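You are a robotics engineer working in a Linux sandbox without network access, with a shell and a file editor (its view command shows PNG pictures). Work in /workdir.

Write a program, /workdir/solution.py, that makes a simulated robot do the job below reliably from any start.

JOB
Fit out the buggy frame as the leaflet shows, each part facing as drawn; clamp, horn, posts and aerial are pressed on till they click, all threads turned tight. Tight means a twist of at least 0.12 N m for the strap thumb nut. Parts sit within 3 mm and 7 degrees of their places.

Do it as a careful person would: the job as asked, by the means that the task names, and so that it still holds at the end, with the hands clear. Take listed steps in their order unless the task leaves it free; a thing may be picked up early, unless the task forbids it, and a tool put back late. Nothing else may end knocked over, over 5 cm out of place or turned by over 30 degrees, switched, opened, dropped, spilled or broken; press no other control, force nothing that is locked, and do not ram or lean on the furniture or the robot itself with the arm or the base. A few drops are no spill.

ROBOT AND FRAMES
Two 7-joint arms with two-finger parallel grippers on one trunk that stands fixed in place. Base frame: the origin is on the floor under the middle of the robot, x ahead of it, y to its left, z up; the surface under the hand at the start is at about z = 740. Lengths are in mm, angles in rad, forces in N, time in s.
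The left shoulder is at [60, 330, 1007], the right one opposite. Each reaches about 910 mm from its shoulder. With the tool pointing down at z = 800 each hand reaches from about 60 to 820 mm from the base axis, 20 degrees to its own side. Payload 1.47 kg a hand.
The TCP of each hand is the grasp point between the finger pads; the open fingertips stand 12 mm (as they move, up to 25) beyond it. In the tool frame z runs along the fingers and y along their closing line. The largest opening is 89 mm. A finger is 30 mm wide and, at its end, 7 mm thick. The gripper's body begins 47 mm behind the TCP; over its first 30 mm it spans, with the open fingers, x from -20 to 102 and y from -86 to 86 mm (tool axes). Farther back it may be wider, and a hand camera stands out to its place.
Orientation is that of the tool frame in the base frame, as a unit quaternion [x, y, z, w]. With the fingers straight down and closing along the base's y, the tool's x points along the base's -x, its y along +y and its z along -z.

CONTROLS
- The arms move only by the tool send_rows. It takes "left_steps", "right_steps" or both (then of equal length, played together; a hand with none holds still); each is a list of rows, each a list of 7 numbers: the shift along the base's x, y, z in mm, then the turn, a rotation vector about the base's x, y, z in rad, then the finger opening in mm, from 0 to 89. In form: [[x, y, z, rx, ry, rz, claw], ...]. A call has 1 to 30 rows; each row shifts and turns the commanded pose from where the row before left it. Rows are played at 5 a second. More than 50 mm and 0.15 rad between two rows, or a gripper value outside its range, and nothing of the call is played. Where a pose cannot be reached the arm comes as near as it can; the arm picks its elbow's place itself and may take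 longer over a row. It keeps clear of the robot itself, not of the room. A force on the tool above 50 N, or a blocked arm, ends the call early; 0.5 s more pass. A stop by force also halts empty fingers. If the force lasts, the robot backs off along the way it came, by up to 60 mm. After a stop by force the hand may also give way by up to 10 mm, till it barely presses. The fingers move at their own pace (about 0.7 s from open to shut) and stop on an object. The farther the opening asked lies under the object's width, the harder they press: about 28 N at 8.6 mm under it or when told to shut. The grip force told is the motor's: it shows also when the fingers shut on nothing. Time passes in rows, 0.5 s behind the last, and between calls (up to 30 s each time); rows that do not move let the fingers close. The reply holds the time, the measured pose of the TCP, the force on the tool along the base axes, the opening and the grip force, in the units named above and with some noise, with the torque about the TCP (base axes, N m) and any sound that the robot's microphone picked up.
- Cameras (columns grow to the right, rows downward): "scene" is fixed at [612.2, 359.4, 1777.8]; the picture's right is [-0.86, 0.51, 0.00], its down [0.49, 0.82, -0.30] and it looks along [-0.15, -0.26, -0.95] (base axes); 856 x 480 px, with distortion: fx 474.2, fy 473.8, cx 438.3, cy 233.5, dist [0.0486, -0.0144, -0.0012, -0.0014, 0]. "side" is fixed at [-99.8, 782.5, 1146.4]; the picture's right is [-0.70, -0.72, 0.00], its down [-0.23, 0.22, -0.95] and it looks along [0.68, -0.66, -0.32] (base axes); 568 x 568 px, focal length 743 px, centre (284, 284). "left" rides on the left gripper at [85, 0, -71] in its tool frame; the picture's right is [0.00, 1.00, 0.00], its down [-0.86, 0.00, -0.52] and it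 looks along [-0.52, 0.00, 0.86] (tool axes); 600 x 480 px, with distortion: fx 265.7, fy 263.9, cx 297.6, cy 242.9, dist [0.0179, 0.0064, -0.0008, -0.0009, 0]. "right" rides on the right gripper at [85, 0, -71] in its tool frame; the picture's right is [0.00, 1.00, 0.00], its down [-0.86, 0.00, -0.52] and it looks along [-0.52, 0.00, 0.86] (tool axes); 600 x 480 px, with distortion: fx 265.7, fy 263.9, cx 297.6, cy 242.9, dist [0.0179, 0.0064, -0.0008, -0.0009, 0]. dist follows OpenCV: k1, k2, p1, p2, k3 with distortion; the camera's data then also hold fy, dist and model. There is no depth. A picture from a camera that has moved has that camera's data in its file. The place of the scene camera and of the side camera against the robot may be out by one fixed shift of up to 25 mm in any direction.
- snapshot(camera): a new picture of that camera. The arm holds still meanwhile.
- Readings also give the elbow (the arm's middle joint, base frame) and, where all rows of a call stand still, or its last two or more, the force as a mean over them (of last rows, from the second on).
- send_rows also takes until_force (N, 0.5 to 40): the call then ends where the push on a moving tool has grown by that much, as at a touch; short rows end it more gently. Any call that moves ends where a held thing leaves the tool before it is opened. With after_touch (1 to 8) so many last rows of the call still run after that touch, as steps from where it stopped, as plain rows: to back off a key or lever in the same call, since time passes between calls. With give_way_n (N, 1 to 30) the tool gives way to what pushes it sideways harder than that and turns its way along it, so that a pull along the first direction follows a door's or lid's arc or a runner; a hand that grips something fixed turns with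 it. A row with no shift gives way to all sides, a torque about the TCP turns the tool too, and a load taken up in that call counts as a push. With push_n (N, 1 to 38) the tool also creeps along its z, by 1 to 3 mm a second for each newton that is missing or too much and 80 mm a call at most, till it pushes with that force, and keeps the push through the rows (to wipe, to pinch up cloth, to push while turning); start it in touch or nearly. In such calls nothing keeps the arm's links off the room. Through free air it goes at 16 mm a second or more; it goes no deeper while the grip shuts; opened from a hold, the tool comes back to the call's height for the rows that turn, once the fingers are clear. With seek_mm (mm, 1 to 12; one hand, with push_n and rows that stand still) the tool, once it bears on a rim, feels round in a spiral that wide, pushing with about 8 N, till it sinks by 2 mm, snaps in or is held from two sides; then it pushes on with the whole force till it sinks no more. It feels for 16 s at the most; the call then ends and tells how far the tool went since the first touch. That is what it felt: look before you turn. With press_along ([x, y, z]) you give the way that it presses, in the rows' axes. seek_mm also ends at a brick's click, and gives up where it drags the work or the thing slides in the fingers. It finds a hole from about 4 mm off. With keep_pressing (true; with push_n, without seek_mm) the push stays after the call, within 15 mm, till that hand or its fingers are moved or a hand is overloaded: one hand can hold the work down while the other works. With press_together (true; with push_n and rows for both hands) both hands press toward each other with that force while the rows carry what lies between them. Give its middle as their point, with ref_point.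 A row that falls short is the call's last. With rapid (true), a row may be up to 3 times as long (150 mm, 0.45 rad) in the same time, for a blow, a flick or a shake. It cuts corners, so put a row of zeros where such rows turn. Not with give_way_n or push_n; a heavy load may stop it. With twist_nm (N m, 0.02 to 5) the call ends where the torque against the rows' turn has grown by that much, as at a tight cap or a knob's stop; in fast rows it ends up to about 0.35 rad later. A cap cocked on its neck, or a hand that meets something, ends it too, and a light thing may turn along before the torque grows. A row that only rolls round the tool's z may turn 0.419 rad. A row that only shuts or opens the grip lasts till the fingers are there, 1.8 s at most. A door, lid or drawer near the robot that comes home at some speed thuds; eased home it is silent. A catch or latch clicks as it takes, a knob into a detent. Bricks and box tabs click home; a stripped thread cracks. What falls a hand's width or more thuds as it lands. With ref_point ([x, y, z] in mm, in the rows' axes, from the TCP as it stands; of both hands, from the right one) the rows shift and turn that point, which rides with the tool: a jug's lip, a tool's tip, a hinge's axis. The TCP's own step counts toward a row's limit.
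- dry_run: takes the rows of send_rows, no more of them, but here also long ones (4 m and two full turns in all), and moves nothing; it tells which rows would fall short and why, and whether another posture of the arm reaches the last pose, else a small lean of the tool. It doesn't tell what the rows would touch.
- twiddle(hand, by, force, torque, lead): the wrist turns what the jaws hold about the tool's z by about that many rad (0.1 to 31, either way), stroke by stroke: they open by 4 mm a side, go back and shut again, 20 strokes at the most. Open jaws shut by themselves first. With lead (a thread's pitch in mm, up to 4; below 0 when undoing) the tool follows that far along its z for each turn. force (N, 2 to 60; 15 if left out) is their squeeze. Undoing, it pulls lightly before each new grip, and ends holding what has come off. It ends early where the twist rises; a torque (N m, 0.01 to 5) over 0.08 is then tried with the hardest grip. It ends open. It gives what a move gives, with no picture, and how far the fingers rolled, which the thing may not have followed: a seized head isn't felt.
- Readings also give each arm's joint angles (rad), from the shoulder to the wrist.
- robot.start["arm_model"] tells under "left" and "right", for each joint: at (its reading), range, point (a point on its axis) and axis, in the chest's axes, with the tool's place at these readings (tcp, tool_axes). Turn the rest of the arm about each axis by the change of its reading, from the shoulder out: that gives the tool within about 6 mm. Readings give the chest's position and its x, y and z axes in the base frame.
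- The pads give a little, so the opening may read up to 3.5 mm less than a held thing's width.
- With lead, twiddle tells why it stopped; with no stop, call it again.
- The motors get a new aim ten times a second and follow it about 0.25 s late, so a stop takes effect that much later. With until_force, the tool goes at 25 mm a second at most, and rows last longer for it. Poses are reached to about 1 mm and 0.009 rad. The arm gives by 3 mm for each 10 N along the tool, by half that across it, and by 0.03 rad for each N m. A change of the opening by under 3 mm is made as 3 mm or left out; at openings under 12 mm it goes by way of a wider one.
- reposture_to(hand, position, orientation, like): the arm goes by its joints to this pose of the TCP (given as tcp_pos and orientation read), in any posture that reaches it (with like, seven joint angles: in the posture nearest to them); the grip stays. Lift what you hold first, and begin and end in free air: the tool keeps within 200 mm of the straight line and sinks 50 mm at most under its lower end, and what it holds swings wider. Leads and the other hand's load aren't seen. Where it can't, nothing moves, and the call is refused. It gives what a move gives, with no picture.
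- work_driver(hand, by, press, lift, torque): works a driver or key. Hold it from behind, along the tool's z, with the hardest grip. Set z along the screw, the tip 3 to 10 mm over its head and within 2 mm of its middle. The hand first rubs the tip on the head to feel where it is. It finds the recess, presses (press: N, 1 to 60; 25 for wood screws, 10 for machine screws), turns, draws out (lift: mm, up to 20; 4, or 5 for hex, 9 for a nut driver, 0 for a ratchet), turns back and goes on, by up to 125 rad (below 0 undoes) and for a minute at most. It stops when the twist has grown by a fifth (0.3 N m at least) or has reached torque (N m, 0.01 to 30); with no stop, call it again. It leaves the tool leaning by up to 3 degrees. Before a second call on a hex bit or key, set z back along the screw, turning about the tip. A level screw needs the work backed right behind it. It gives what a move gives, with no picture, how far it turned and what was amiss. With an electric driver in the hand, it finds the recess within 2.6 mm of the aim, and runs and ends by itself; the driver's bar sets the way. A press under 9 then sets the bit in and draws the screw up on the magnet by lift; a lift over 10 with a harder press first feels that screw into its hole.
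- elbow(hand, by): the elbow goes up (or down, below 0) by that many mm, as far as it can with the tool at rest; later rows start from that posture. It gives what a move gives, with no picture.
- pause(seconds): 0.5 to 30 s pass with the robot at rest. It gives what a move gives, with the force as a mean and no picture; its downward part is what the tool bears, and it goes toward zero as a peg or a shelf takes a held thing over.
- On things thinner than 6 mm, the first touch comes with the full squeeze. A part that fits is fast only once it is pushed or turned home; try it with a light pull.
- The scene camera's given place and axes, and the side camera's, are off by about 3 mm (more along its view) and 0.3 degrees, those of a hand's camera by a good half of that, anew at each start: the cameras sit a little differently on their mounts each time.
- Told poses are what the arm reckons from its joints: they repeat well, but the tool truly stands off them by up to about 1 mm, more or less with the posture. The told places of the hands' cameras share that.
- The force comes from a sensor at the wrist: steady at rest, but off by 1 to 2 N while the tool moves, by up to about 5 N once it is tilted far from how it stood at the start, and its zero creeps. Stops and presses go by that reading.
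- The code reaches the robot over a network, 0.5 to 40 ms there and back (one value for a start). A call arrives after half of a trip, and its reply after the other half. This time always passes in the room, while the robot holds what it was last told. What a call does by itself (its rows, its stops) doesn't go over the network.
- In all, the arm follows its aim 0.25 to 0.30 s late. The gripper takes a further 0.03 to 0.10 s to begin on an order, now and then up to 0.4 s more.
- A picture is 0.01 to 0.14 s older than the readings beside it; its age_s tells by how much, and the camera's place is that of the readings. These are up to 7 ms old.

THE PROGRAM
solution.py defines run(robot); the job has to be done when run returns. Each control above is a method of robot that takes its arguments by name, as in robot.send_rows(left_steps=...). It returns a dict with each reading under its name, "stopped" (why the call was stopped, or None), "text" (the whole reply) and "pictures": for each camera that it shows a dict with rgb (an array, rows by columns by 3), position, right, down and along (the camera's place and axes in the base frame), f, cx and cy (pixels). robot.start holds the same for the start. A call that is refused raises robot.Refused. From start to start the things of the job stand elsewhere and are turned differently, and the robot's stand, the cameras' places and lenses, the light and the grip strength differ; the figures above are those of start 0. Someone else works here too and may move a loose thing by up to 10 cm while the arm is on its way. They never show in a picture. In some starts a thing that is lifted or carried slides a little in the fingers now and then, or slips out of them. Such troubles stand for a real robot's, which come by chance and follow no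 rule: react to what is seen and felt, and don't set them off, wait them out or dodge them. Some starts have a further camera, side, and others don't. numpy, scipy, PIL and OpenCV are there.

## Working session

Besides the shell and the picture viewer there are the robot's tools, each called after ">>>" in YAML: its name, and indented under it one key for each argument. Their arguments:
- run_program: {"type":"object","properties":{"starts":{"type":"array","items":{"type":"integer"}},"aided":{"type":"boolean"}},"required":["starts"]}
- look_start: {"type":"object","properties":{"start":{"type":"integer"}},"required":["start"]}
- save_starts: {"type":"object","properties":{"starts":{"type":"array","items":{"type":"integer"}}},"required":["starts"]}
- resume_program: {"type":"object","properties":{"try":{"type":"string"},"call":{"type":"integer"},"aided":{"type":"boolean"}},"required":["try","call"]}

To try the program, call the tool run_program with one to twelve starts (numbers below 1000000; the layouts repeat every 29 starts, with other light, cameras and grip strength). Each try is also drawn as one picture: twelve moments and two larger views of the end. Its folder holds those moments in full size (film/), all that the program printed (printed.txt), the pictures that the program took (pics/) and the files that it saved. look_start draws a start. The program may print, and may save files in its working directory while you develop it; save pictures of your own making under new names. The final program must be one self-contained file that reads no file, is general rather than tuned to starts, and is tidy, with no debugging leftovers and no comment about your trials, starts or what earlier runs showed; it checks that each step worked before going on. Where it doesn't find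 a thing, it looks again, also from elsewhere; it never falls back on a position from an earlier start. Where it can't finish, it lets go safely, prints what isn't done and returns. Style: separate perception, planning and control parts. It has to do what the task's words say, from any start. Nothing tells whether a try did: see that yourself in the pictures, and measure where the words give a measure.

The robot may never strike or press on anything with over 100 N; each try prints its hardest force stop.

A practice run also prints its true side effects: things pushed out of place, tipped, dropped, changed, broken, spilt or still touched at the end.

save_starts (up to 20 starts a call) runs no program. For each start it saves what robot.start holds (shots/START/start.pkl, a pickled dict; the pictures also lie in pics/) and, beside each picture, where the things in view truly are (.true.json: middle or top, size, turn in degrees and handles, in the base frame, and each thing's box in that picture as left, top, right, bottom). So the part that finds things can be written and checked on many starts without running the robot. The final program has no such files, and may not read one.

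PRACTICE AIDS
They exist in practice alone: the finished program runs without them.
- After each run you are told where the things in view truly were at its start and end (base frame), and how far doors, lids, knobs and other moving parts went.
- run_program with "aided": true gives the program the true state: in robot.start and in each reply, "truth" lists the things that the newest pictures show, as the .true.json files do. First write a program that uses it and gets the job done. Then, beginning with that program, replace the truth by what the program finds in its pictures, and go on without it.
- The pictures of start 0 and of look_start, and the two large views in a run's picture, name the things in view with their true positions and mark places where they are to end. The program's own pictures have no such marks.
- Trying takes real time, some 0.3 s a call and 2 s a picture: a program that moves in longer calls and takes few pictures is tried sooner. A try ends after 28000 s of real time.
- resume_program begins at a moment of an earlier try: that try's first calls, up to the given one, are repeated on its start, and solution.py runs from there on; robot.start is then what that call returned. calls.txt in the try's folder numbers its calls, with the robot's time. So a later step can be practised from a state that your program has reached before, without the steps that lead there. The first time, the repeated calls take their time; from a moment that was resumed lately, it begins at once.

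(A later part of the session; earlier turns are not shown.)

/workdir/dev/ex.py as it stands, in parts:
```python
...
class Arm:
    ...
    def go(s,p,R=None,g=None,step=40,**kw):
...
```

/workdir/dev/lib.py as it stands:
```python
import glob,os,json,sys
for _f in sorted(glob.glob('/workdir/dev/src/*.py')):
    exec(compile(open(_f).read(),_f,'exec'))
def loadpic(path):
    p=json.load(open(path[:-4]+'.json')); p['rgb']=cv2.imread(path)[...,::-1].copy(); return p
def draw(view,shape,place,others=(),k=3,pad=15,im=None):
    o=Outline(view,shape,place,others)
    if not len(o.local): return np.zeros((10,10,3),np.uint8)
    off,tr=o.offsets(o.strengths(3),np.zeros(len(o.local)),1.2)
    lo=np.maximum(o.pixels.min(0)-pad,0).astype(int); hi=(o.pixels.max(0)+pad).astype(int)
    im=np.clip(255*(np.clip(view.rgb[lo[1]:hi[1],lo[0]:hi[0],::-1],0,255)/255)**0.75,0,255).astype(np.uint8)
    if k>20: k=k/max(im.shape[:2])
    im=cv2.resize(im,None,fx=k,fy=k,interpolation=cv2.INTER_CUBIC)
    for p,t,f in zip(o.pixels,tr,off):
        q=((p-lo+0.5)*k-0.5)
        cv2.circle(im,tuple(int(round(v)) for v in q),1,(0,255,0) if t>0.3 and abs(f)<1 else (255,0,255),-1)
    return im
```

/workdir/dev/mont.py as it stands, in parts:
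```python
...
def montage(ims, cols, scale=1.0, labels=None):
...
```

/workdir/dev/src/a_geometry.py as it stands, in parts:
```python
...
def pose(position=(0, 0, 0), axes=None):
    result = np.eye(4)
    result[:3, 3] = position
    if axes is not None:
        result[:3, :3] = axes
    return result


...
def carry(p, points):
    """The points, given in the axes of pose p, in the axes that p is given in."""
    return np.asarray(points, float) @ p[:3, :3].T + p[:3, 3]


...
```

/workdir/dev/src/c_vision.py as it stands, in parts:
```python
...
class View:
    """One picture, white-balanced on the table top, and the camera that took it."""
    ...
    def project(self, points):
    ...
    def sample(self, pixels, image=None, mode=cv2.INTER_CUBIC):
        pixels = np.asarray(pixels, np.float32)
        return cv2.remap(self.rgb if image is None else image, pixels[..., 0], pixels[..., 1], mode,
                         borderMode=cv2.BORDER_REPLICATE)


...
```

```bash
cd /workdir; cat dev/par.py dev/dims.py dev/joint.py dev/geo.py dev/ex.py dev/mont.py; cat solution.py
```

```text
"""parametric models for dimension fitting"""
from lib import *
def mk(**d):
    def deco(f): f.defaults=d; return f
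    return deco
class P(dict):
    __getattr__=dict.__getitem__
@mk(zp=3,xr=-110,xr2=-90,yr=56,W=74,xf1=75,xf2=98,yf2=55,xf3=108,yf3=18,mx=-65.5,my=38,ml=52,mw=38,mh=13,th=3,
    ex=-12,ey=36,el=36,ew=34,eh=11,rx=30,ry=36,rl=28,rw=32,rh=11,sx=74,sy=36,sl=42,sw=22,sh=13,px=0,py=-38,pl=134,pw=48,ph=11,
    cx=-65.5,cy=26.5,cl=18,cw=9,ch=11,ct=2.5,gl=15,gw=14,ol=11,ow=13,ul=18,uw=8,shz=10,shr=2.5,
    tx=80,tx2=-80,ty=-38,tr=4.5,th1=26,tr2=3,th2=41,bx=186,by=30,br=3,bh=38,fz=6,f0=162,f0y=20,f1=176,f1y=43,f2=199,f2y=38,
    ax=60,ay=63,ar=6,ah=11,ar2=2.5,ah2=21,AX=128.5,gx=23,gy=20,gh=32,scx=15,scy=12,scr=3.2,sch=33.5,kl=6.5,kw=32,kh=42,kt=2.5,mpx=-108,mpt=4,mpy0=20,mpy1=56,mph=40)
def frame(p):
    S=[slab('plate',mirrored([(p.xf3,p.yf3),(p.xf2,p.yf2),(p.xf1,p.W),(p.xr2,p.W),(p.xr,p.yr)]),0,p.zp),
       box('plate',-150,165,-20,20,0,p.zp,sharp=False)]
    S+=walls('black',p.mx,p.my,p.ml,p.mw,p.zp,p.mh,p.th)+walls('black',p.ex,p.ey,p.el,p.ew,p.zp,p.eh,p.th)+walls('black',p.rx,p.ry,p.rl,p.rw,p.zp,p.rh,p.th)
    S+=walls('black',p.sx,p.sy,p.sl,p.sw,p.zp,p.sh,p.th)+walls('black',p.px,p.py,p.pl,p.pw,p.zp,p.ph,p.th)
    for s in (1,-1): S+=walls('black',p.cx,p.my+s*p.cy,p.cl,p.cw,p.zp,p.ch,p.ct)
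    for c,x,y,a,b in (('green',p.ex,p.ey,p.gl,p.gw),('orange',p.rx,p.ry,p.ol,p.ow),('purple',p.sx,p.sy,p.ul,p.uw)):
        S.append(box(c,x-a,x+a,y-b,y+b,p.zp,p.zp+0.3))
    S.append(rod('blue',(-108,0,p.shz),(108,0,p.shz),p.shr))
    for x in (p.tx,p.tx2): S+=[peg('black',x,p.ty,p.zp,p.th1,p.tr),peg('steel',x,p.ty,p.th1,p.th2,p.tr2)]
    S.append(slab('black',mirrored([(p.f2,p.f2y),(p.f1,p.f1y),(p.f0,p.f0y)]),0,p.fz))
    for s in (1,-1): S.append(peg('steel',p.bx,s*p.by,p.fz,p.bh,p.br))
    S+=[peg('black',p.ax,p.ay,p.zp,p.ah,p.ar),peg('black',p.ax,p.ay,p.ah,p.ah2,p.ar2)]
    S.append(box('blue',p.mpx-p.mpt/2,p.mpx+p.mpt/2,p.mpy0,p.mpy1,p.zp,p.mph))
    for x in (p.AX,-p.AX):
        S.append(box('black',x-p.gx,x+p.gx,-p.gy,p.gy,p.zp,p.gh))
        S+=walls('black',x,0,p.kl,p.kw,p.gh,p.kh,p.kt)
        for a in (1,-1):
            for b in (1,-1): S.append(peg('steel',x+a*p.scx,b*p.scy,p.gh,p.sch,p.scr,sides=12))
            S.append(slab('black',[(x-23,a*20),(x+23,a*20),(x+9,a*82),(x-9,a*82)],4,28,sharp=False))
            S.append(rod('blue',(x,a*82,16),(x,a*97,16),6,sharp=False))
    return S
@mk(r=18,x0=-25,x1=17,x2=25,pr=5.2,p0=-38,p1=-30,z=18)
def motor(p): return [rod('steel',(p.x0,0,p.z),(p.x1,0,p.z),p.r,sides=32),rod('red',(p.x1,0,p.z),(p.x2,0,p.z),p.r,sides=32),rod('brass',(p.p0,0,p.z),(p.p1,0,p.z),p.pr,sides=12)]
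@mk(a=17,b=16,h=16,fa=14.5,fp=4.2,ft=0.8,H=23)
def esc(p): return [box('green',-p.a,p.a,-p.b,p.b,0,p.h)]+[box('steel',-p.fa,p.fa,k*p.fp-p.ft,k*p.fp+p.ft,p.h,p.H) for k in range(-3,4)]
@mk(a=13,b=15,h=18,sp=5,sw=1.5,y0=6.5,y1=13)
def receiver(p): return [box('orange',-p.a,p.a,-p.b,p.b,0,p.h)]+[box('black',k*p.sp-p.sw,k*p.sp+p.sw,s*p.y0,s*p.y1,p.h,p.h+0.1) for k in (-1.5,-.5,.5,1.5) for s in (1,-1)]
@mk(a=20,b=10,h=26,H=35,x=10,dr=6.5,dh=36.5,r=3,t=42.5)
def servo(p): return [box('purple',-p.a,p.a,-p.b,p.b,0,p.h),box('black',-p.a,p.a,-p.b,p.b,p.h,p.H),peg('black',p.x,0,p.H,p.dh,p.dr),peg('brass',p.x,0,p.dh,p.t,p.r,sides=12)]
@mk(a=60,A=66,b=23,h=23,la=50,lb=15)
def pack(p): return [box('yellow',-p.a,p.a,-p.b,p.b,0,p.h),box('black',p.a,p.A,-p.b,p.b,0,p.h),box('black',-p.A,-p.a,-p.b,p.b,0,p.h),box('black',-p.la,p.la,-p.lb,p.lb,p.h,p.h+0.1)]
@mk(a=88,b=9,c=4,h=5,ha=27,hb=4,H=18,x=80,r=3.3)
def strap(p): return [slab('white',chamfered(p.a,p.b,p.c),0,p.h),box('white',-p.ha,p.ha,-p.hb,p.hb,p.h,p.H)]+[peg('hole',s*p.x,0,p.h,p.h+0.1,p.r,sides=12) for s in (1,-1)]
@mk(a=12,b=45,c=5,h=4,ha=4,hb=14,H=16,y=30,r=3.5)
def brace(p): return [slab('white',chamfered(p.a,p.b,p.c),0,p.h),box('white',-p.ha,p.ha,-p.hb,p.hb,p.h,p.H)]+[peg('hole',0,s*p.y,p.h,p.h+0.1,p.r,sides=12) for s in (1,-1)]
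@mk(x0=-18,W=62,x1=-8,x2=10,y2=44,x3=16,y3=32,x4=20,y4=20,x5=22,y5=8,h=18,y=30,r=3.5)
def buffer(p): return [slab('black',mirrored([(p.x5,p.y5),(p.x4,p.y4),(p.x3,p.y3),(p.x2,p.y2),(p.x1,p.W),(p.x0,p.W)]),0,p.h)]+[peg('hole',0,s*p.y,p.h,p.h+0.1,p.r,sides=12) for s in (1,-1)]
@mk(a=8,b=30,i=23,h=39,H=46)
def clamp(p): return [box('yellow',-p.a,p.a,-p.b,p.b,p.h,p.H),box('yellow',-p.a,p.a,p.i,p.b,0,p.h),box('yellow',-p.a,p.a,-p.b,-p.i,0,p.h)]
@mk(r=7,h=14,w=3.5,L=25,z0=8,z1=12,sr=3,sh=16,by=21,br=2,bh=17,hr=3.3)
def horn(p): return [peg('red',0,0,0,p.h,p.r,sides=24),box('red',-p.w,p.w,-p.L,-5,p.z0,p.z1),peg('steel',0,0,p.h,p.sh,p.sr,sides=10),peg('steel',0,-p.by,p.z1,p.bh,p.br,sides=8),peg('hole',0,0,-0.1,0,p.hr,sides=10)]
@mk(r=10.7,z0=3,h=12,cr=7,hr=2.9)
def nut(p): return [peg('red',0,0,p.z0,p.h,p.r,sides=28),peg('red',0,0,0,p.z0,p.cr),peg('hole',0,0,p.h,p.h+0.1,p.hr,sides=12)]
@mk(r=7,h=15,h2=18,r2=4,h3=55,r3=2,H=60)
def post(p): return [peg('black',0,0,0,p.h,p.r),peg('black',0,0,p.h,p.h2,p.r,p.r2),peg('black',0,0,p.h2,p.h3,p.r2,sides=16),peg('black',0,0,p.h3,p.H,p.r2,p.r3,sides=16)]
@mk(r=7,h=15,h2=18,r2=1.9,h3=92,r3=2.4,H=99)
def aerial(p): return [peg('lime',0,0,0,p.h,p.r),peg('lime',0,0,p.h,p.h2,p.r,p.r2),peg('lime',0,0,p.h2,p.h3,p.r2,sides=12),peg('black',0,0,p.h3,p.H,p.r3,sides=12)]
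def stay(c,p): return [box(c,-p.t,p.t,-p.a,p.a,0,p.z0),slab(c,[(p.b,p.z0),(p.W,p.z1),(p.W,p.H-p.c),(p.W-p.c,p.H),(p.c-p.W,p.H),(-p.W,p.H-p.c),(-p.W,p.z1),(-p.b,p.z0)],-p.t,p.t,axis=0)]
@mk(t=2.5,a=15,b=16,z0=10,W=42,z1=28,c=2,H=38)
def red(p): return stay('red',p)
@mk(t=2.5,a=15,b=16,z0=10,W=42,z1=42,c=2,H=52)
def blue(p): return stay('blue',p)
frame.defaults.update(zp=4,xr=-110.6,xr2=-91,yr=58,W=73,xf1=72,xf2=96,yf2=56,xf3=107,mx=-66,my=38.3,ml=51.5,mw=37.5,mh=12,th=2.5,ex=-12,el=35.5,ew=33.5,eh=10,rl=27.5,rw=31.5,rh=10,sx=73.3,sl=41.5,sw=21.5,sh=10,pl=133.5,pw=47.5,ph=11,cx=-66,cy=26.5,cl=17.5,cw=8.5,ch=11,ct=2.3,shz=9.3,shr=2.2,tx=78,tx2=-78,th1=27.5,tr2=2.5,th2=39.5,bx=186.5,by=28,br=2.5,bh=35,fz=4,f0=161,f1=177,f1y=44,f2=200.4,f2y=40,ax=58.3,ar=6.4,ah=12,ar2=2.1,ah2=19,gx=22,gy=19,gh=30,scr=2.4,sch=32,kh=38.5,mpx=-107.7,mpy0=19.3,mph=40.5)
@mk(a=55,b=95,h=8,x0=-30,x1=30,sy=60,sx=28,kl=7,kw=31.5,kh=16,kt=2.5)
def rack(p): return [box('board',-p.a,p.a,-p.b,p.b,0,p.h)]+walls('board',p.sx,p.sy,p.kl,p.kw,p.h,p.kh,p.kt)+walls('board',-p.sx,p.sy,p.kl,p.kw,p.h,p.kh,p.kt)
from lib import *
import par
from mont import montage
def balance(v):
    im=v.rgb[:280].reshape(-1,3)[::7]
    m=(im[:,0]>im[:,2]*1.15)&(im[:,1]>im[:,0]*0.8)&(im[:,2]>im[:,0]*0.55)&(im[:,0]>80)
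    v.rgb=(v.rgb*(COLOURS[0]/np.median(im[m],0))).astype(np.float32)
def crude_fingers(v):
    tool=v.place@inverse(pose([85,0,-71],np.array([[0,1,0],[-0.856,0,-0.517],[-0.517,0,0.856]]).T))
    return (CF,tool)
CF=Shape([box('finger',-17,17,s*43,s*90,-60,14) for s in (1,-1)]+[box('finger',-30,42,-90,90,-100,-45)],10)
def sample_map(shape):
    # express edge samples as (solid, vertex a, vertex b, fraction)
    out=[]
    for p,r,s in zip(shape.edge_points,shape.edge_runs,shape.edge_solids):
        V=np.vstack([shape.solids[s].bottom,shape.solids[s].top]); d=V-p; t=d@r; off=np.linalg.norm(d-np.outer(t,r),axis=1)
        on=np.flatnonzero(off<1e-6); a=on[np.argmin(t[on])]; b=on[np.argmax(t[on])]
        base=sum(2*len(q.bottom) for q in shape.solids[:s])
        out.append((base+a,base+b,-t[a]/(t[b]-t[a])))
    return np.array(out)
def corners(f,p): return np.vstack([np.vstack([s.bottom,s.top]) for s in f(par.P(p))])
def fit_dims(f,p,views,place,free,fixed=(),iters=4,view_sigma=(0.5,0.002),others=None,prior=1.5,spacing=1.5,windows=None):
    p=dict(p); p0=dict(p); keys=[k for k in p if k not in fixed]; n=len(keys)
    per=[np.zeros(6) for v in views]; tot=np.zeros(6)
    for it in range(iters):
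        shape=Shape(f(par.P(p)),spacing); M=sample_map(shape); a,b,t=M[:,0].astype(int),M[:,1].astype(int),M[:,2:]
        c0=corners(f,p); D=np.stack([(corners(f,{**p,k:p[k]+0.01})-c0)*100 for k in keys],-1)
        D=D[a]*(1-t[...,None])+D[b]*t[...,None]
        N=n+6+6*len(views); H=np.zeros((N,N)); g=np.zeros(N); about=carry(place,shape.middle); allm=[]
        win=[2.5,1.5,1.2,1,1,1,1,1][it] if windows is None else windows[it]
        for i,v in enumerate(views):
            pl=shifted(turned(place,per[i][3:],about),per[i][:3])
            o=Outline(v,shape,pl,[crude_fingers(v)] if others is None else others[i],most=2000)
            if len(o.local)<5: continue
            off,tr=o.offsets(o.strengths(6),np.zeros(len(o.local)),win)
            J=o.slopes(pl,about,np.eye(3)); Jp=np.einsum('nc,nck->nk',J[:,:3]@pl[:3,:3],D[o.chosen])
            w=tr/(1+(off/(0.7*win))**2)**2; allm.append(off[tr>0.3])
            A=np.hstack([Jp,J,J]); idx=np.r_[0:n+6,n+6+6*i:n+12+6*i]
            H[np.ix_(idx,idx)]+=A.T@(A*w[:,None]); g[idx]+=A.T@(w*off)
        sig=np.r_[[prior]*n,np.maximum(free,1e-5),np.tile([view_sigma[0]]*3+[view_sigma[1]]*3,len(views))]
        cur=np.r_[[p[k]-p0[k] for k in keys],tot,np.hstack(per)]
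        H+=np.diag(sig**-2.); x=np.linalg.solve(H,g-cur/sig**2); sd=np.sqrt(np.diag(np.linalg.inv(H)))
        for k,d in zip(keys,x): p[k]+=d
        tot+=x[n:n+6]; place=shifted(turned(place,x[n+3:n+6],about),x[n:n+3])
        for i in range(len(views)): per[i]+=x[n+6+6*i:n+12+6*i]
    print(f.__name__,'pos',np.round(place[:3,3],2),'yaw',round(np.degrees(yaw_of(place)),2),'med',np.round(np.median(abs(np.hstack(allm))),2),' '.join(f'{k}={p[k]:.2f}'+('?' if s>0.4 else '') for k,s in zip(keys,sd)))
    places=[shifted(turned(place,q[3:],about),q[:3]) for q in per]
    return p,place,places,np.array(per)
def getview(f,corr=None):
    v=View(loadpic(f)); balance(v)
    if corr is not None: v.place=v.place@corr
    return v
from dims import *
import pickle
class Obj:
    def __init__(s,f,place,views,free=(3,3,0,0,0,0.05),fixed=(),others=()):
        s.f=f; s.p=dict(f.defaults); s.p0=dict(s.p); s.place=place; s.views=views; s.free=np.maximum(free,1e-5); s.keys=[k for k in s.p if k not in fixed]; s.tot=np.zeros(6); s.others=others
def joint(objs,files,he,windows,vs=(0.35,0.0008),prior=1.5):
    V=[getview(f) for f in files]; told=[v.place.copy() for v in V]; side=[0 if 'left' in f else 1 for f in files]
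    he=[np.array(h,float) for h in he]; per=np.zeros((len(V),6))
    def setv():
        for v,t,s,q in zip(V,told,side,per): v.place=t@pose(he[s][:3]+q[:3],turn(he[s][3:]+q[3:]))
    for win in windows:
        setv(); N=12+6*len(V)
        for o in objs: o.at=N; N+=len(o.keys)+6; o.shape=Shape(o.f(par.P(o.p)),1.5)
        H=np.zeros((N,N)); g=np.zeros(N); sig=np.ones(N); cur=np.zeros(N)
        sig[:12]=np.tile([2]*3+[0.004]*3,2); cur[:12]=np.hstack(he); sig[12:12+6*len(V)]=np.tile([vs[0]]*3+[vs[1]]*3,len(V)); cur[12:12+6*len(V)]=per.ravel()
        for o in objs:
            M=sample_map(o.shape); a,b,t=M[:,0].astype(int),M[:,1].astype(int),M[:,2:]
            c0=corners(o.f,o.p); D=np.stack([(corners(o.f,{**o.p,k:o.p[k]+0.01})-c0)*100 for k in o.keys],-1)
            D=D[a]*(1-t[...,None])+D[b]*t[...,None]; n=len(o.keys); o.about=carry(o.place,o.shape.middle); o.res=[]
            sig[o.at:o.at+n+6]=np.r_[[prior]*n,o.free]; cur[o.at:o.at+n+6]=np.r_[[o.p[k]-o.p0[k] for k in o.keys],o.tot]
            for i in o.views:
                v=V[i]; l=Outline(v,o.shape,o.place,[crude_fingers(v)]+[(q.shape,q.place) for q in objs if q is not o],most=2000)
                if len(l.local)<5: continue
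                off,tr=l.offsets(l.strengths(7),np.zeros(len(l.local)),win)
                J=l.slopes(o.place,o.about,np.eye(3)); Jp=np.einsum('nc,nck->nk',J[:,:3]@o.place[:3,:3],D[l.chosen])
                Jc=-l.slopes(o.place,v.eye,v.place[:3,:3])
                w=tr/(1+(off/(0.7*win))**2)**2*4/(1+len(off)/150); o.res.append(off[tr>0.3])
                A=np.hstack([Jc,Jc,Jp,J]); idx=np.r_[6*side[i]:6*side[i]+6,12+6*i:18+6*i,o.at:o.at+n+6]
                H[np.ix_(idx,idx)]+=A.T@(A*w[:,None]); g[idx]+=A.T@(w*off)
        H+=np.diag(sig**-2.); x=np.linalg.solve(H,g-cur/sig**2); sd=np.sqrt(np.diag(np.linalg.inv(H)))
        he=[he[0]+x[:6],he[1]+x[6:12]]; per+=x[12:12+6*len(V)].reshape(-1,6)
        for o in objs:
            n=len(o.keys); d=x[o.at:o.at+n+6]; o.sd=sd[o.at:o.at+n]
            for k,e in zip(o.keys,d): o.p[k]+=e
            o.tot+=d[n:]; o.place=shifted(turned(o.place,d[n+3:],o.about),d[n:n+3])
    setv()
    print('he',np.round(he,4),'sd',np.round(sd[:12],4),'per',np.round(per.std(0),4))
    for o in objs:
        o.shape=Shape(o.f(par.P(o.p)),1.5)
        print(o.f.__name__,'mid',np.round(carry(o.place,o.shape.middle),1),'yaw',round(np.degrees(yaw_of(o.place)),2),'med',np.round(np.median(abs(np.hstack(o.res))),2),' '.join(f'{k}={o.p[k]:.2f}'+('?' if s>0.4 else '') for k,s in zip(o.keys,o.sd)))
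    return V,he
if __name__=='__main__':
    np.set_printoptions(suppress=True,linewidth=200)
    files=sorted(glob.glob('runs/005_start0/pics/*left.png'))[4:]+sorted(glob.glob('runs/005_start0/pics/*right.png'))[4:]+sorted(glob.glob('runs/006_start0/pics/*.png'))[4:84]
    told=[View(loadpic(f)) for f in files]
    def near(c,d):
        c=np.array(c,float); return [i for i,v in enumerate(told) if np.linalg.norm(v.eye-c)<d and v.holds(v.project(c[None]),-60)[0] and v.project(c)[1]<400]
    def at(f,c,yaw,d=230,**kw):
        sh=Shape(f(par.P(f.defaults))); pl=flat_pose(0,0,0,np.radians(yaw)); pl[:3,3]=np.array(c)-pl[:3,:3]@sh.middle; pl[2,3]=kw.pop('z',740)
        return Obj(f,pl,near(c,d),**kw)
    O=[Obj(par.frame,flat_pose(580,105,740,-np.pi/2),near([580,105,750],330),(2,2,0,0,0,0),fixed=('AX0',)),
       at(par.motor,[557,420,758],94),at(par.esc,[462,416,751],44),at(par.receiver,[356,371,749],-46),at(par.servo,[397,-137,762],-110),at(par.pack,[393,224,751],168),
       at(par.strap,[453,13,749],-92),at(par.buffer,[470,301,749],-86,fixed=('x0',)),at(par.brace,[355,111,748],163),at(par.nut,[361,15,746],0,free=(2,2,0,0,0,0)),
       at(par.red,[636,-145,767],-87,z=748),at(par.blue,[639,-201,774],-87,z=748),at(par.post,[524,-149,778],0,z=748,free=(2,2,0,0,0,0)),at(par.post,[527,-209,778],0,z=748,free=(2,2,0,0,0,0))]
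    def lying(f,c,up,xdir,free):
        sh=Shape(f(par.P(f.defaults))); z=np.array(up,float); x=np.array(xdir,float); R=np.array([x,np.cross(z,x),z]).T
        return Obj(f,pose(np.array(c)-R@sh.middle,R),near(c,230),free)
    a=np.radians(102); O.append(lying(par.clamp,[740,376,748],[-np.sin(a),np.cos(a),0],[0,0,1],(3,3,0.3,0,0,0.1)))
    a=np.radians(14); h=lying(par.horn,[397,-30,746],[np.cos(a),np.sin(a),0],[0,0,1],(3,3,1,0.2,0.2,0.2)); O.append(h)
    v=[t for t in told if True]
    from geo import load,triangulate
    cs=[load(f'runs/006_start0/pics/{n}_right.png') for n in (203,210)]
    def cpx(c,P,rad,u,v):
        d=np.array(P)-c.pos; d/=np.linalg.norm(d); r=-c.R[0]-d*(-c.R[0]@d); r/=np.linalg.norm(r); dn=np.cross(d,r); return c.project(np.array(P)+r*(u-150)*rad/150+dn*(v-150)*rad/150)
    top=triangulate(cs,[cpx(cs[0],[576,-200,805],65,167,59),cpx(cs[1],[576,-200,805],65,163,59)]); print('aerial top',top)
    O.append(at(par.aerial,[top[0][0],top[0][1],798],0,z=748,free=(2,2,0,0,0,0)))
    for o in O[1:]:
        sh=Shape(o.f(par.P(o.p))); vs=[getview(files[i]) for i in o.views[:8]]
        if o.f in (par.horn,par.clamp,par.aerial):
            o.place=fit_pose(sh,o.place,vs,o.free,[[crude_fingers(v)] for v in vs],reach=12).place
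    V,he=joint(O,files,[[0.16,0.43,2.5,0.0006,-0.0019,0.0041],[0.3,0.2,0.56,-0.0008,-0.0002,0.0022]],[3,2.5,2,1.5,1.5,1.2,1,1])
    pickle.dump(([(o.f.__name__,o.p,o.place) for o in O],files,[v.place for v in V],he),open('out/joint.pkl','wb'))
    ims=[]
    for o in O[1:]:
        vs=sorted(o.views,key=lambda i:np.linalg.norm(V[i].eye-o.about))
        for i in (vs[1],vs[min(3,len(vs)-1)]): ims.append(cv2.resize(draw(V[i],o.shape,o.place,[crude_fingers(V[i])]+[(q.shape,q.place) for q in O if q is not o],k=250,pad=8),None,fx=1,fy=1))
    cv2.imwrite('out/m1.png',montage(ims,8))
import numpy as np, cv2, json, pickle
class Cam:
    def __init__(s,p,rgb=None):
        s.pos=np.array(p['position'],float)
        R=np.array([p['right'],p['down'],p['along']],float)
        u,_,vt=np.linalg.svd(R); s.R=u@vt
        s.fx=p['f']; s.fy=p.get('fy',p['f']); s.cx=p['cx']; s.cy=p['cy']
        s.dist=np.array(p.get('dist',[0]*5),float)
        s.rgb=p['rgb'] if rgb is None else rgb
    def project(s,P):
        P=np.asarray(P,float); q=(P-s.pos)@s.R.T
        z=np.maximum(q[...,2],1e-3); x=q[...,0]/z; y=q[...,1]/z
        k1,k2,p1,p2,k3=s.dist; r2=np.minimum(x*x+y*y,4); f=1+k1*r2+k2*r2**2+k3*r2**3
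        xd=x*f+2*p1*x*y+p2*(r2+2*x*x); yd=y*f+p1*(r2+2*y*y)+2*p2*x*y
        return np.stack([s.fx*xd+s.cx,s.fy*yd+s.cy],-1)
    def ray(s,uv):
        uv=np.asarray(uv,float); K=np.array([[s.fx,0,s.cx],[0,s.fy,s.cy],[0,0,1]])
        n=cv2.undistortPoints(uv.reshape(-1,1,2),K,s.dist).reshape(uv.shape)
        d=np.concatenate([n,np.ones(n.shape[:-1]+(1,))],-1)@s.R
        return d/np.linalg.norm(d,axis=-1,keepdims=True)
    def hit(s,uv,z):
        d=s.ray(uv); t=(z-s.pos[2])/d[...,2]
        return s.pos+d*t[...,None]
    def plane(s,origin,ex,ey,w,h):
        g=np.mgrid[0:h,0:w]
        P=np.asarray(origin,float)+g[1][...,None]*np.asarray(ex,float)+g[0][...,None]*np.asarray(ey,float)
        uv=s.project(P).astype(np.float32)
        return cv2.remap(np.ascontiguousarray(s.rgb),uv[...,0],uv[...,1],cv2.INTER_CUBIC)
def load(path):
    p=json.load(open(path[:-4]+'.json'))
    return Cam(p,cv2.imread(path)[...,::-1].copy())
def triangulate(cams,uvs):
    A=np.zeros((3,3)); b=np.zeros(3)
    for c,uv in zip(cams,uvs):
        d=c.ray(np.array(uv,float)); M=np.eye(3)-np.outer(d,d); A+=M; b+=M@c.pos
    P=np.linalg.solve(A,b)
    return P,[np.round(c.project(P)-uv,1) for c,uv in zip(cams,uvs)]
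def truth(s):
    T={}
    for c in ['scene','left','right','side']:
        d=json.load(open(f'/workdir/shots/{s}/pics/000_{c}.true.json'))
        for t in d['things']: T[(t['name'],tuple(t['centre']))]=t
    return list(T.values())
import numpy as np, os, sys, time
from scipy.spatial.transform import Rotation as Rot
DOWN=Rot.from_quat([0,1,0,0])
def Rz(a): return Rot.from_rotvec([0,0,a])
def Ry(a): return Rot.from_rotvec([0,a,0])
def Rx(a): return Rot.from_rotvec([a,0,0])
class Arm:
    verbose=False
    def __init__(s,robot,side):
        s.r=robot; s.side=side; st=robot.start
        s.p=np.array(st[side+'_tcp_pos']); s.R=Rot.from_quat(st[side+'_orientation']); s.g=min(89,st[side+'_opening']+0.2)
    def go(s,p,R=None,g=None,step=40,**kw):
        R=s.R if R is None else R; g=s.g if g is None else g
        d=np.array(p)-s.p; w=(R*s.R.inv()).as_rotvec()
        n=int(max(1,np.ceil(np.linalg.norm(d)/step),np.ceil(np.linalg.norm(w)/0.14)))
        rows=[list(d/n)+list(w/n)+[g]]*n
        rep=s.r.send_rows(**{s.side+'_steps':rows},**kw)
        s.p=np.array(p,float); s.R=R; s.g=g
        m=np.array(rep[s.side+'_tcp_pos'])
        if s.verbose: print(s.side,np.round(p,1),'->',m,rep['stopped'],rep[s.side+'_contact_force'],rep[s.side+'_opening'])
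        if np.linalg.norm(m-s.p)>5 or rep['stopped']:
            print('SHORT',s.side,np.round(p),m,rep['stopped']); s.p=m; s.R=Rot.from_quat(rep[s.side+'_orientation'])
        return rep
    def snap(s): return s.r.snapshot(camera=s.side)
import sys, cv2, numpy as np
def montage(ims, cols, scale=1.0, labels=None):
    ims=[cv2.resize(i,None,fx=scale,fy=scale,interpolation=cv2.INTER_AREA if scale<1 else cv2.INTER_CUBIC) if scale!=1 else i.copy() for i in ims]
    h=max(i.shape[0] for i in ims); w=max(i.shape[1] for i in ims)
    rows=(len(ims)+cols-1)//cols
    out=np.zeros((rows*h,cols*w,3),np.uint8)
    for k,i in enumerate(ims):
        if i.ndim==2: i=cv2.cvtColor(i,cv2.COLOR_GRAY2BGR)
        if labels: cv2.putText(i,str(labels[k]),(4,16),0,0.55,(0,0,0),3); cv2.putText(i,str(labels[k]),(4,16),0,0.55,(0,255,255),1)
        out[k//cols*h:k//cols*h+i.shape[0],k%cols*w:k%cols*w+i.shape[1]]=i
    return out
if __name__=='__main__':
    out,cols,scale=sys.argv[1],int(sys.argv[2]),float(sys.argv[3])
    fs=sys.argv[4:]
    cv2.imwrite(out,montage([cv2.imread(f) for f in fs],cols,scale,[f[-28:] for f in fs]))
import sys; sys.path.insert(0,'/workdir/dev')
from ex import *
import pickle
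LOG=[]
def run(robot):
    L=Arm(robot,'left'); Rr=Arm(robot,'right')
    def go(A,*a,**k):
        p0,R0=A.p.copy(),A.R; r=A.go(*a,**k); LOG.append((A.side,p0,R0.as_matrix(),A.p.copy(),A.R.as_matrix(),r[A.side+'_joint angles'],r[A.side+'_tcp_pos'],r[A.side+'_orientation'],r['clock'])); return r
    # fingers against the plain table
    go(Rr,[450,-400,1050]); go(L,[570,318,860])
    go(L,[600,340,800],Rz(2.2)*DOWN)
    for g in [89,60,30,10,0]:
        go(L,L.p,None,g); r=go(L,L.p); L.snap(); print(r['left_opening'])
    go(L,[450,300,950],DOWN,89)
    go(Rr,[400,-250,850]); go(Rr,[370,-260,790],Rz(-2.5)*DOWN)
    for g in [89,60,30,10,0]:
        go(Rr,Rr.p,None,g); r=go(Rr,Rr.p); Rr.snap(); print(r['right_opening'])
    go(Rr,[450,-300,950],DOWN,89)
    # the left hand seen by the right
    R=Rx(1.0)*Rz(-np.pi/2)*DOWN
    go(Rr,np.array([450,-130,1040])-R.apply([85,0,-71]),R)
    for yaw,g in [(0,89),(np.pi/2,89),(np.pi/2,45),(np.pi/2,0),(np.pi*0.99,89)]:
        go(L,[450,120,950],Rz(yaw)*DOWN,g); r=go(L,L.p); r2=Rr.snap(); print(r['left_tcp_pos'],r['left_orientation'],r['left_joint angles'])
    go(L,[450,200,950],Rz(1.5)*DOWN,89)
    go(Rr,[450,-400,1050],DOWN)
    rng=np.random.default_rng(0)
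    yaw=1.5
    for k in range(14):
        yaw=np.clip(yaw+rng.uniform(-2,2),0.2,5)
        go(L,[rng.uniform(300,620),rng.uniform(0,400),rng.uniform(900,960)],Rot.from_rotvec([rng.uniform(-.4,.4),rng.uniform(-.5,.3),0])*Rz(yaw)*DOWN)
    q=[0.3,-0.2,0.1,1.9,0.1,1.2,0.5]
    r=robot.reposture_to(hand='left',position=[450,250,950],orientation=[0,1,0,0],like=[-0.4,0,0,2,0,1.2,2.6]); print(r['text'])
    pickle.dump((robot.start['arm_model'],robot.start['left_joint angles'],robot.start['right_joint angles'],LOG),open('log.pkl','wb'))
```

View /workdir/start0/pics/000_scene.png

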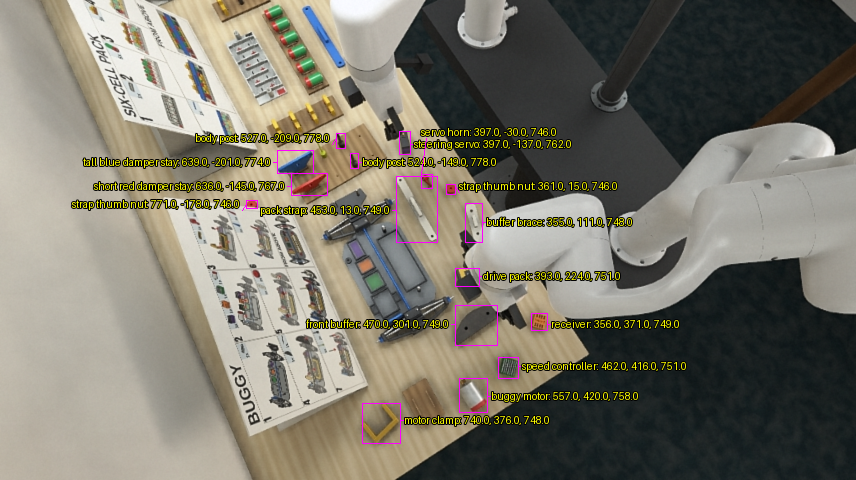

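View /workdir/start0/pics/000_side.png

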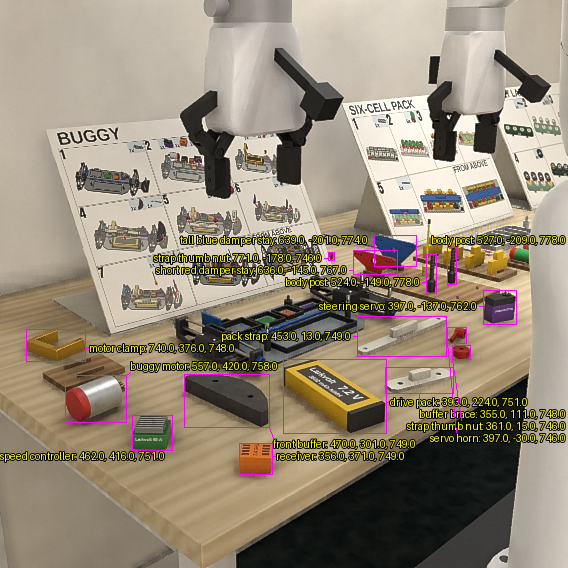

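```bash
cd /workdir; cat > solution.py <<'EOF'
import sys; sys.path.insert(0,'/workdir/dev')
from ex import *
import json
def run(robot):
    L=Arm(robot,'left')
    c=robot.start['pictures']['side']
    r,d,a=[np.array(c[k]) for k in ('right','down','along')]
    P=np.array(c['position'])+560*a+90*d
    def R(y): 
        return Rot.from_matrix(np.array([np.cross(y,d),y,d]).T)
    print(P)
    out=[]
    for y,gs in ((-r,[89,50,15]),(-a,[89,15]),(r,[89])):
        L.go(P,R(y))
        for g in gs:
            L.go(P,None,g); L.go(P); rep=robot.snapshot(camera='side')
            out.append([rep[k] for k in ('left_tcp_pos','left_orientation','left_opening','left_joint angles')])
    print(json.dumps(out,default=lambda a:a.tolist()))
    print(json.dumps(robot.start['arm_model'],default=lambda a:a.tolist()))
EOF
```

```text
(no output)
```

>>> run_program:
  starts: [0]
  aided: true

```text
start 0: the program crashed; ended at 4 s after 4 calls; force stops 0; side effects: none; picture: runs/008_start0/film.png
truly, at the start (base frame, mm): buggy motor middle [557.0, 420.0, 758.0], turned 94.0 degrees; speed controller middle [462.0, 416.0, 751.0], turned 44.0 degrees; receiver middle [356.0, 371.0, 749.0], turned -46.0 degrees; steering servo middle [397.0, -137.0, 762.0], turned -110.0 degrees; drive pack middle [393.0, 224.0, 751.0], turned 168.0 degrees; pack strap middle [453.0, 13.0, 749.0], turned -92.0 degrees; front buffer middle [470.0, 301.0, 749.0], turned -86.0 degrees; buffer brace middle [355.0, 111.0, 748.0], turned 163.0 degrees; short red damper stay middle [636.0, -145.0, 767.0], turned -87.0 degrees; tall blue damper stay middle [639.0, -201.0, 774.0], turned -87.0 degrees; motor clamp middle [740.0, 376.0, 748.0], turned 102.0 degrees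; strap thumb nut middle [361.0, 15.0, 746.0], turned 72.0 degrees; body post middle [524.0, -149.0, 778.0], turned -87.0 degrees; strap thumb nut middle [771.0, -178.0, 746.0], turned -18.0 degrees; body post middle [527.0, -209.0, 778.0], turned -87.0 degrees; servo horn middle [397.0, -30.0, 746.0], turned 104.0 degrees
truly, at the end (base frame, mm): buggy motor middle [557.0, 420.0, 758.0], turned 94.0 degrees; speed controller middle [462.0, 416.0, 751.0], turned 44.0 degrees; receiver middle [356.0, 371.0, 749.0], turned -46.0 degrees; steering servo middle [397.0, -137.0, 762.0], turned -110.0 degrees; drive pack middle [393.0, 224.0, 751.0], turned 168.0 degrees; pack strap middle [453.0, 13.0, 749.0], turned -92.0 degrees; front buffer middle [470.0, 301.0, 749.0], turned -86.0 degrees; buffer brace middle [355.0, 111.0, 748.0], turned 163.0 degrees; short red damper stay middle [636.0, -145.0, 767.0], turned -87.0 degrees; tall blue damper stay middle [639.0, -201.0, 774.0], turned -87.0 degrees; motor clamp middle [740.0, 376.0, 748.0], turned 102.0 degrees; strap thumb nut middle [361.0, 15.0, 746.0], turned 72.0 degrees; body post middle [524.0, -149.0, 778.0], turned -87.0 degrees; strap thumb nut middle [771.0, -178.0, 746.0], turned -18.0 degrees; body post middle [527.0, -209.0, 778.0], turned -87.0 degrees; servo horn middle [397.0, -30.0, 746.0], turned 104.0 degrees
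[259.737 433.757 880.288]
Traceback (most recent call last):
  File "solution.py", line 17, in run
    out.append([rep[k] for k in ('left_tcp_pos','left_orientation','left_opening','left_joint angles')])
                ~~~^^^
KeyError: 'left_tcp_pos'
```

```bash
cd /workdir; sed -i "s/L.go(P); rep=robot.snapshot(camera='side')/rep=L.go(P); s=robot.snapshot(camera='side')/" solution.py; echo "    print(s.keys(), rep.keys(), s['pictures']['side'].keys())" >> solution.py
```

```text
(no output)
```

>>> run_program:
  starts: [0]
  aided: true

```text
start 0: the program ran to its end; ended at 20 s after 21 calls; force stops 0; side effects: none; picture: runs/009_start0/film.png
truly, at the start (base frame, mm): buggy motor middle [557.0, 420.0, 758.0], turned 94.0 degrees; speed controller middle [462.0, 416.0, 751.0], turned 44.0 degrees; receiver middle [356.0, 371.0, 749.0], turned -46.0 degrees; steering servo middle [397.0, -137.0, 762.0], turned -110.0 degrees; drive pack middle [393.0, 224.0, 751.0], turned 168.0 degrees; pack strap middle [453.0, 13.0, 749.0], turned -92.0 degrees; front buffer middle [470.0, 301.0, 749.0], turned -86.0 degrees; buffer brace middle [355.0, 111.0, 748.0], turned 163.0 degrees; short red damper stay middle [636.0, -145.0, 767.0], turned -87.0 degrees; tall blue damper stay middle [639.0, -201.0, 774.0], turned -87.0 degrees; motor clamp middle [740.0, 376.0, 748.0], turned 102.0 degrees; strap thumb nut middle [361.0, 15.0, 746.0], turned 72.0 degrees; body post middle [524.0, -149.0, 778.0], turned -87.0 degrees; strap thumb nut middle [771.0, -178.0, 746.0], turned -18.0 degrees; body post middle [527.0, -209.0, 778.0], turned -87.0 degrees; servo horn middle [397.0, -30.0, 746.0], turned 104.0 degrees
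truly, at the end (base frame, mm): buggy motor middle [557.0, 420.0, 758.0], turned 94.0 degrees; speed controller middle [462.0, 416.0, 751.0], turned 44.0 degrees; receiver middle [356.0, 371.0, 749.0], turned -46.0 degrees; steering servo middle [397.0, -137.0, 762.0], turned -110.0 degrees; drive pack middle [393.0, 224.0, 751.0], turned 168.0 degrees; pack strap middle [453.0, 13.0, 749.0], turned -92.0 degrees; front buffer middle [470.0, 301.0, 749.0], turned -86.0 degrees; buffer brace middle [355.0, 111.0, 748.0], turned 163.0 degrees; short red damper stay middle [636.0, -145.0, 767.0], turned -87.0 degrees; tall blue damper stay middle [639.0, -201.0, 774.0], turned -87.0 degrees; motor clamp middle [740.0, 376.0, 748.0], turned 102.0 degrees; strap thumb nut middle [361.0, 15.0, 746.0], turned 72.0 degrees; body post middle [524.0, -149.0, 778.0], turned -87.0 degrees; strap thumb nut middle [771.0, -178.0, 746.0], turned -18.0 degrees; body post middle [527.0, -209.0, 778.0], turned -87.0 degrees; servo horn middle [397.0, -30.0, 746.0], turned 104.0 degrees
[-0.386, 0.908, 0.151, -0.064], 88.8, [1.044, -1.354, -1.033, 2.738, -1.018, 1.899, -1.641]], [[259.4, 433.6, 880.0], [-0.386, 0.908, 0.151, -0.064], 14.4, [1.044, -1.354, -1.033, 2.738, -1.018, 1.899, -1.641]], [[259.6, 433.1, 880.1], [0.914, -0.37, -0.153, -0.061], 88.4, [0.827, -1.063, -0.932, 2.772, -0.892, 1.623, -0.241]]]
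{"left": {"at": [1.25227, -0.47874, -0.96395, 2.21046, -0.41137, 1.24651, -2.65849], "range": [[-3.05433, 3.05433], [-2.02458, 2.05949], [-3.05433, 3.05433], [-0.05236, 3.15905], [-3.05433, 3.05433], [-1.65806, 3.10669], [-3.05433, 3.05433]], "point": [[60.0, 330.0, 0.0], [60.0, 330.0, 0.0], [17.7, 458.2, 260.1], [67.0, 446.5, 273.9], [388.9, 312.5, 231.9], [388.9, 312.5, 231.9], [456.2, 277.3, 134.9]], "axis": [[0.0, 0.0, -1.0], [0.9497, 0.3132, 0.0], [0.1443, -0.4375, -0.8876], [0.3131, 0.8711, -0.3784], [-0.8393, 0.4403, 0.319], [0.4648, 0.8854, 0.0006], [0.0001, -0.0007, 1.0]], "slides": [false, false, false, false, false, false, false], "tcp": [456.2, 277.4, -14.9], "tool_axes": [[-1.0, 0.0002, 0.0001], [0.0002, 1.0, 0.0007], [-0.0001, 0.0007, -1.0]]}, "right": {"at": [0.45501, -0.06423, 0.07226, 2.06141, 0.00559, 1.14441, -2.61764], "range": [[-3.05433, 3.05433], [-2.02458, 2.05949], [-3.05433, 3.05433], [-0.05236, 3.15905], [-3.05433, 3.05433], [-1.65806, 3.10669], [-3.05433, 3.05433]], "point": [[60.0, -330.0, 0.0], [60.0, -330.0, 0.0], [43.1, -338.3, 292.4], [88.4, -311.9, 295.8], [385.7, -139.2, 224.6], [385.7, -139.2, 224.6], [451.5, -101.1, 127.6]], "axis": [[0.0, 0.0, 1.0], [-0.4395, 0.8982, 0.0], [-0.0577, -0.0282, 0.9979], [-0.5031, 0.8642, -0.0046], [0.7878, 0.4564, -0.4137], [-0.5011, 0.8654, 0.0004], [-0.0003, 0.0002, -1.0]], "slides": [false, false, false, false, false, false, false], "tcp": [451.4, -101.0, -22.2], "tool_axes": [[-1.0, -0.0009, 0.0004], [-0.0009, 1.0, 0.0002], [-0.0003, 0.0002, -1.0]]}}
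dict_keys(['stopped', 'text', 'taken', 'truth', 'pictures']) dict_keys(['stopped', 'text', 'clock', 'left_tcp_pos', 'left_orientation', 'left_contact_force', 'left_mean force', 'left_torque', 'left_opening', 'left_grasp_force', 'left_joint angles', 'left_elbow', 'right_tcp_pos', 'right_orientation', 'right_contact_force', 'right_mean force', 'right_torque', 'right_opening', 'right_grasp_force', 'right_joint angles', 'right_elbow', "left joints allow a turn about the tool's z of", 'chest position', 'chest axes', 'truth', 'pictures']) dict_keys(['position', 'right', 'down', 'along', 'f', 'cx', 'cy', 'age_s', 'rgb'])
```

```bash
cd /workdir; ls runs/009_start0/pics; cat > dev/t_hand.py <<'EOF'
from lib import *
from mont import montage
L=open('runs/009_start0/printed.txt').read().split('\n')
out=json.loads([l for l in L if l.startswith('[[[')][0])
fs=sorted(glob.glob('runs/009_start0/pics/*side.png'))[-6:]
ims=[]
for f,o in list(zip(fs,out))[:5]:
    if f==fs[1]: continue
    v=View(loadpic(f)); T=pose(o[0],Rotation.from_quat(o[1]).as_matrix())
    ax=1 if abs(T[:3,1]@v.place[:3,0])>0.7 else 0
    k=2.5; g=np.mgrid[0:int(260*k),0:int(240*k)]
    P=np.zeros(g[0].shape+(3,)); P[...,ax]=g[1]/k-120; P[...,2]=g[0]/k-220
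    im=v.sample(v.project(carry(T,P)))[...,::-1]
    im=np.clip(255*(np.clip(im,0,255)/255)**0.6,0,255).astype(np.uint8).copy()
    for a in range(-120,121,20):
        for z in range(-220,41,20):
            cv2.circle(im,(int((a+120)*k),int((z+220)*k)),1,(0,0,255) if a and z else (255,0,0),-1)
    ims.append(im)
cv2.imwrite('out/m1.png',montage(ims,2))
EOF
python3 dev/t_hand.py
```

```text
000_left.json
000_left.png
000_right.json
000_right.png
000_scene.json
000_scene.png
000_side.json
000_side.png
004_side.json
004_side.png
008_side.json
008_side.png
011_side.json
011_side.png
016_side.json
016_side.png
019_side.json
019_side.png
024_side.json
024_side.png
```

View /workdir/out/m1.png

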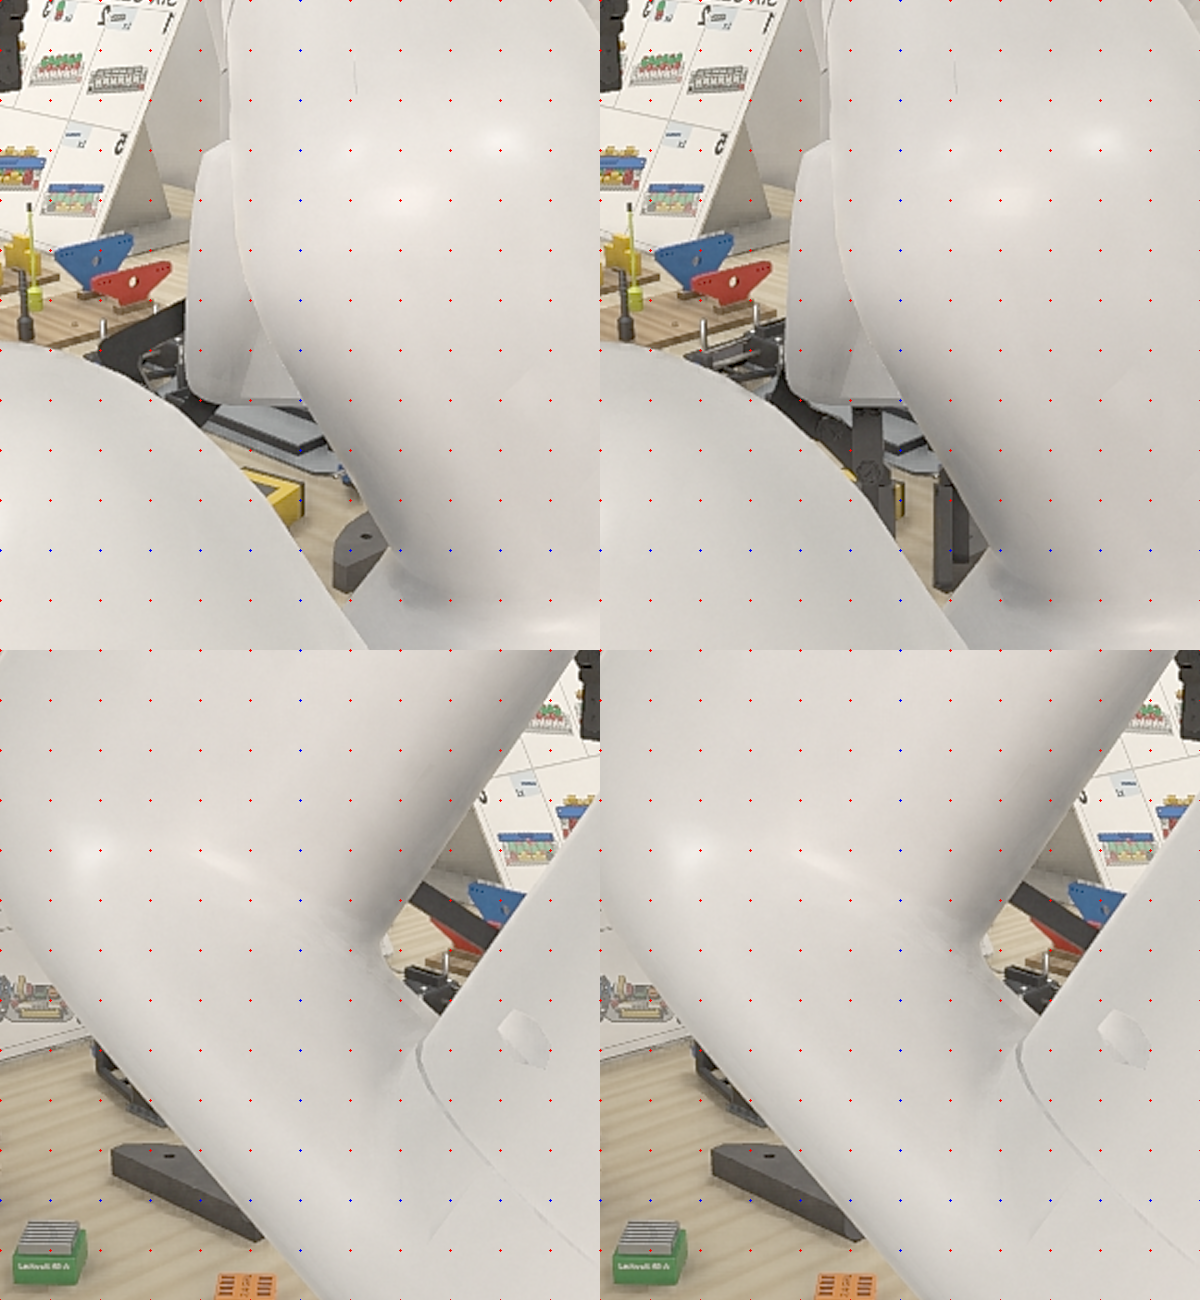

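```bash
cd /workdir; cat > solution.py <<'EOF'
import sys; sys.path.insert(0,'/workdir/dev')
from ex import *
import json
def run(robot):
    L=Arm(robot,'left')
    c=robot.start['pictures']['side']
    P=np.array([560,400,960.])
    a=P+[0,0,70]-np.array(c['position']); a/=np.linalg.norm(a); r=np.cross(a,[0,0,1]); r/=np.linalg.norm(r); d=np.cross(a,r)
    def R(y): 
        return Rot.from_matrix(np.array([np.cross(y,d),y,d]).T)
    out=[]
    for y,gs in ((-r,[89,15]),(-a,[15]),(r,[45])):
        L.go(P,R(y))
        for g in gs:
            L.go(P,None,g); rep=L.go(P); s=robot.snapshot(camera='side')
            out.append([rep[k] for k in ('left_tcp_pos','left_orientation','left_opening','left_joint angles')])
    print(json.dumps(out,default=lambda a:a.tolist()))
EOF
```

```text
(no output)
```

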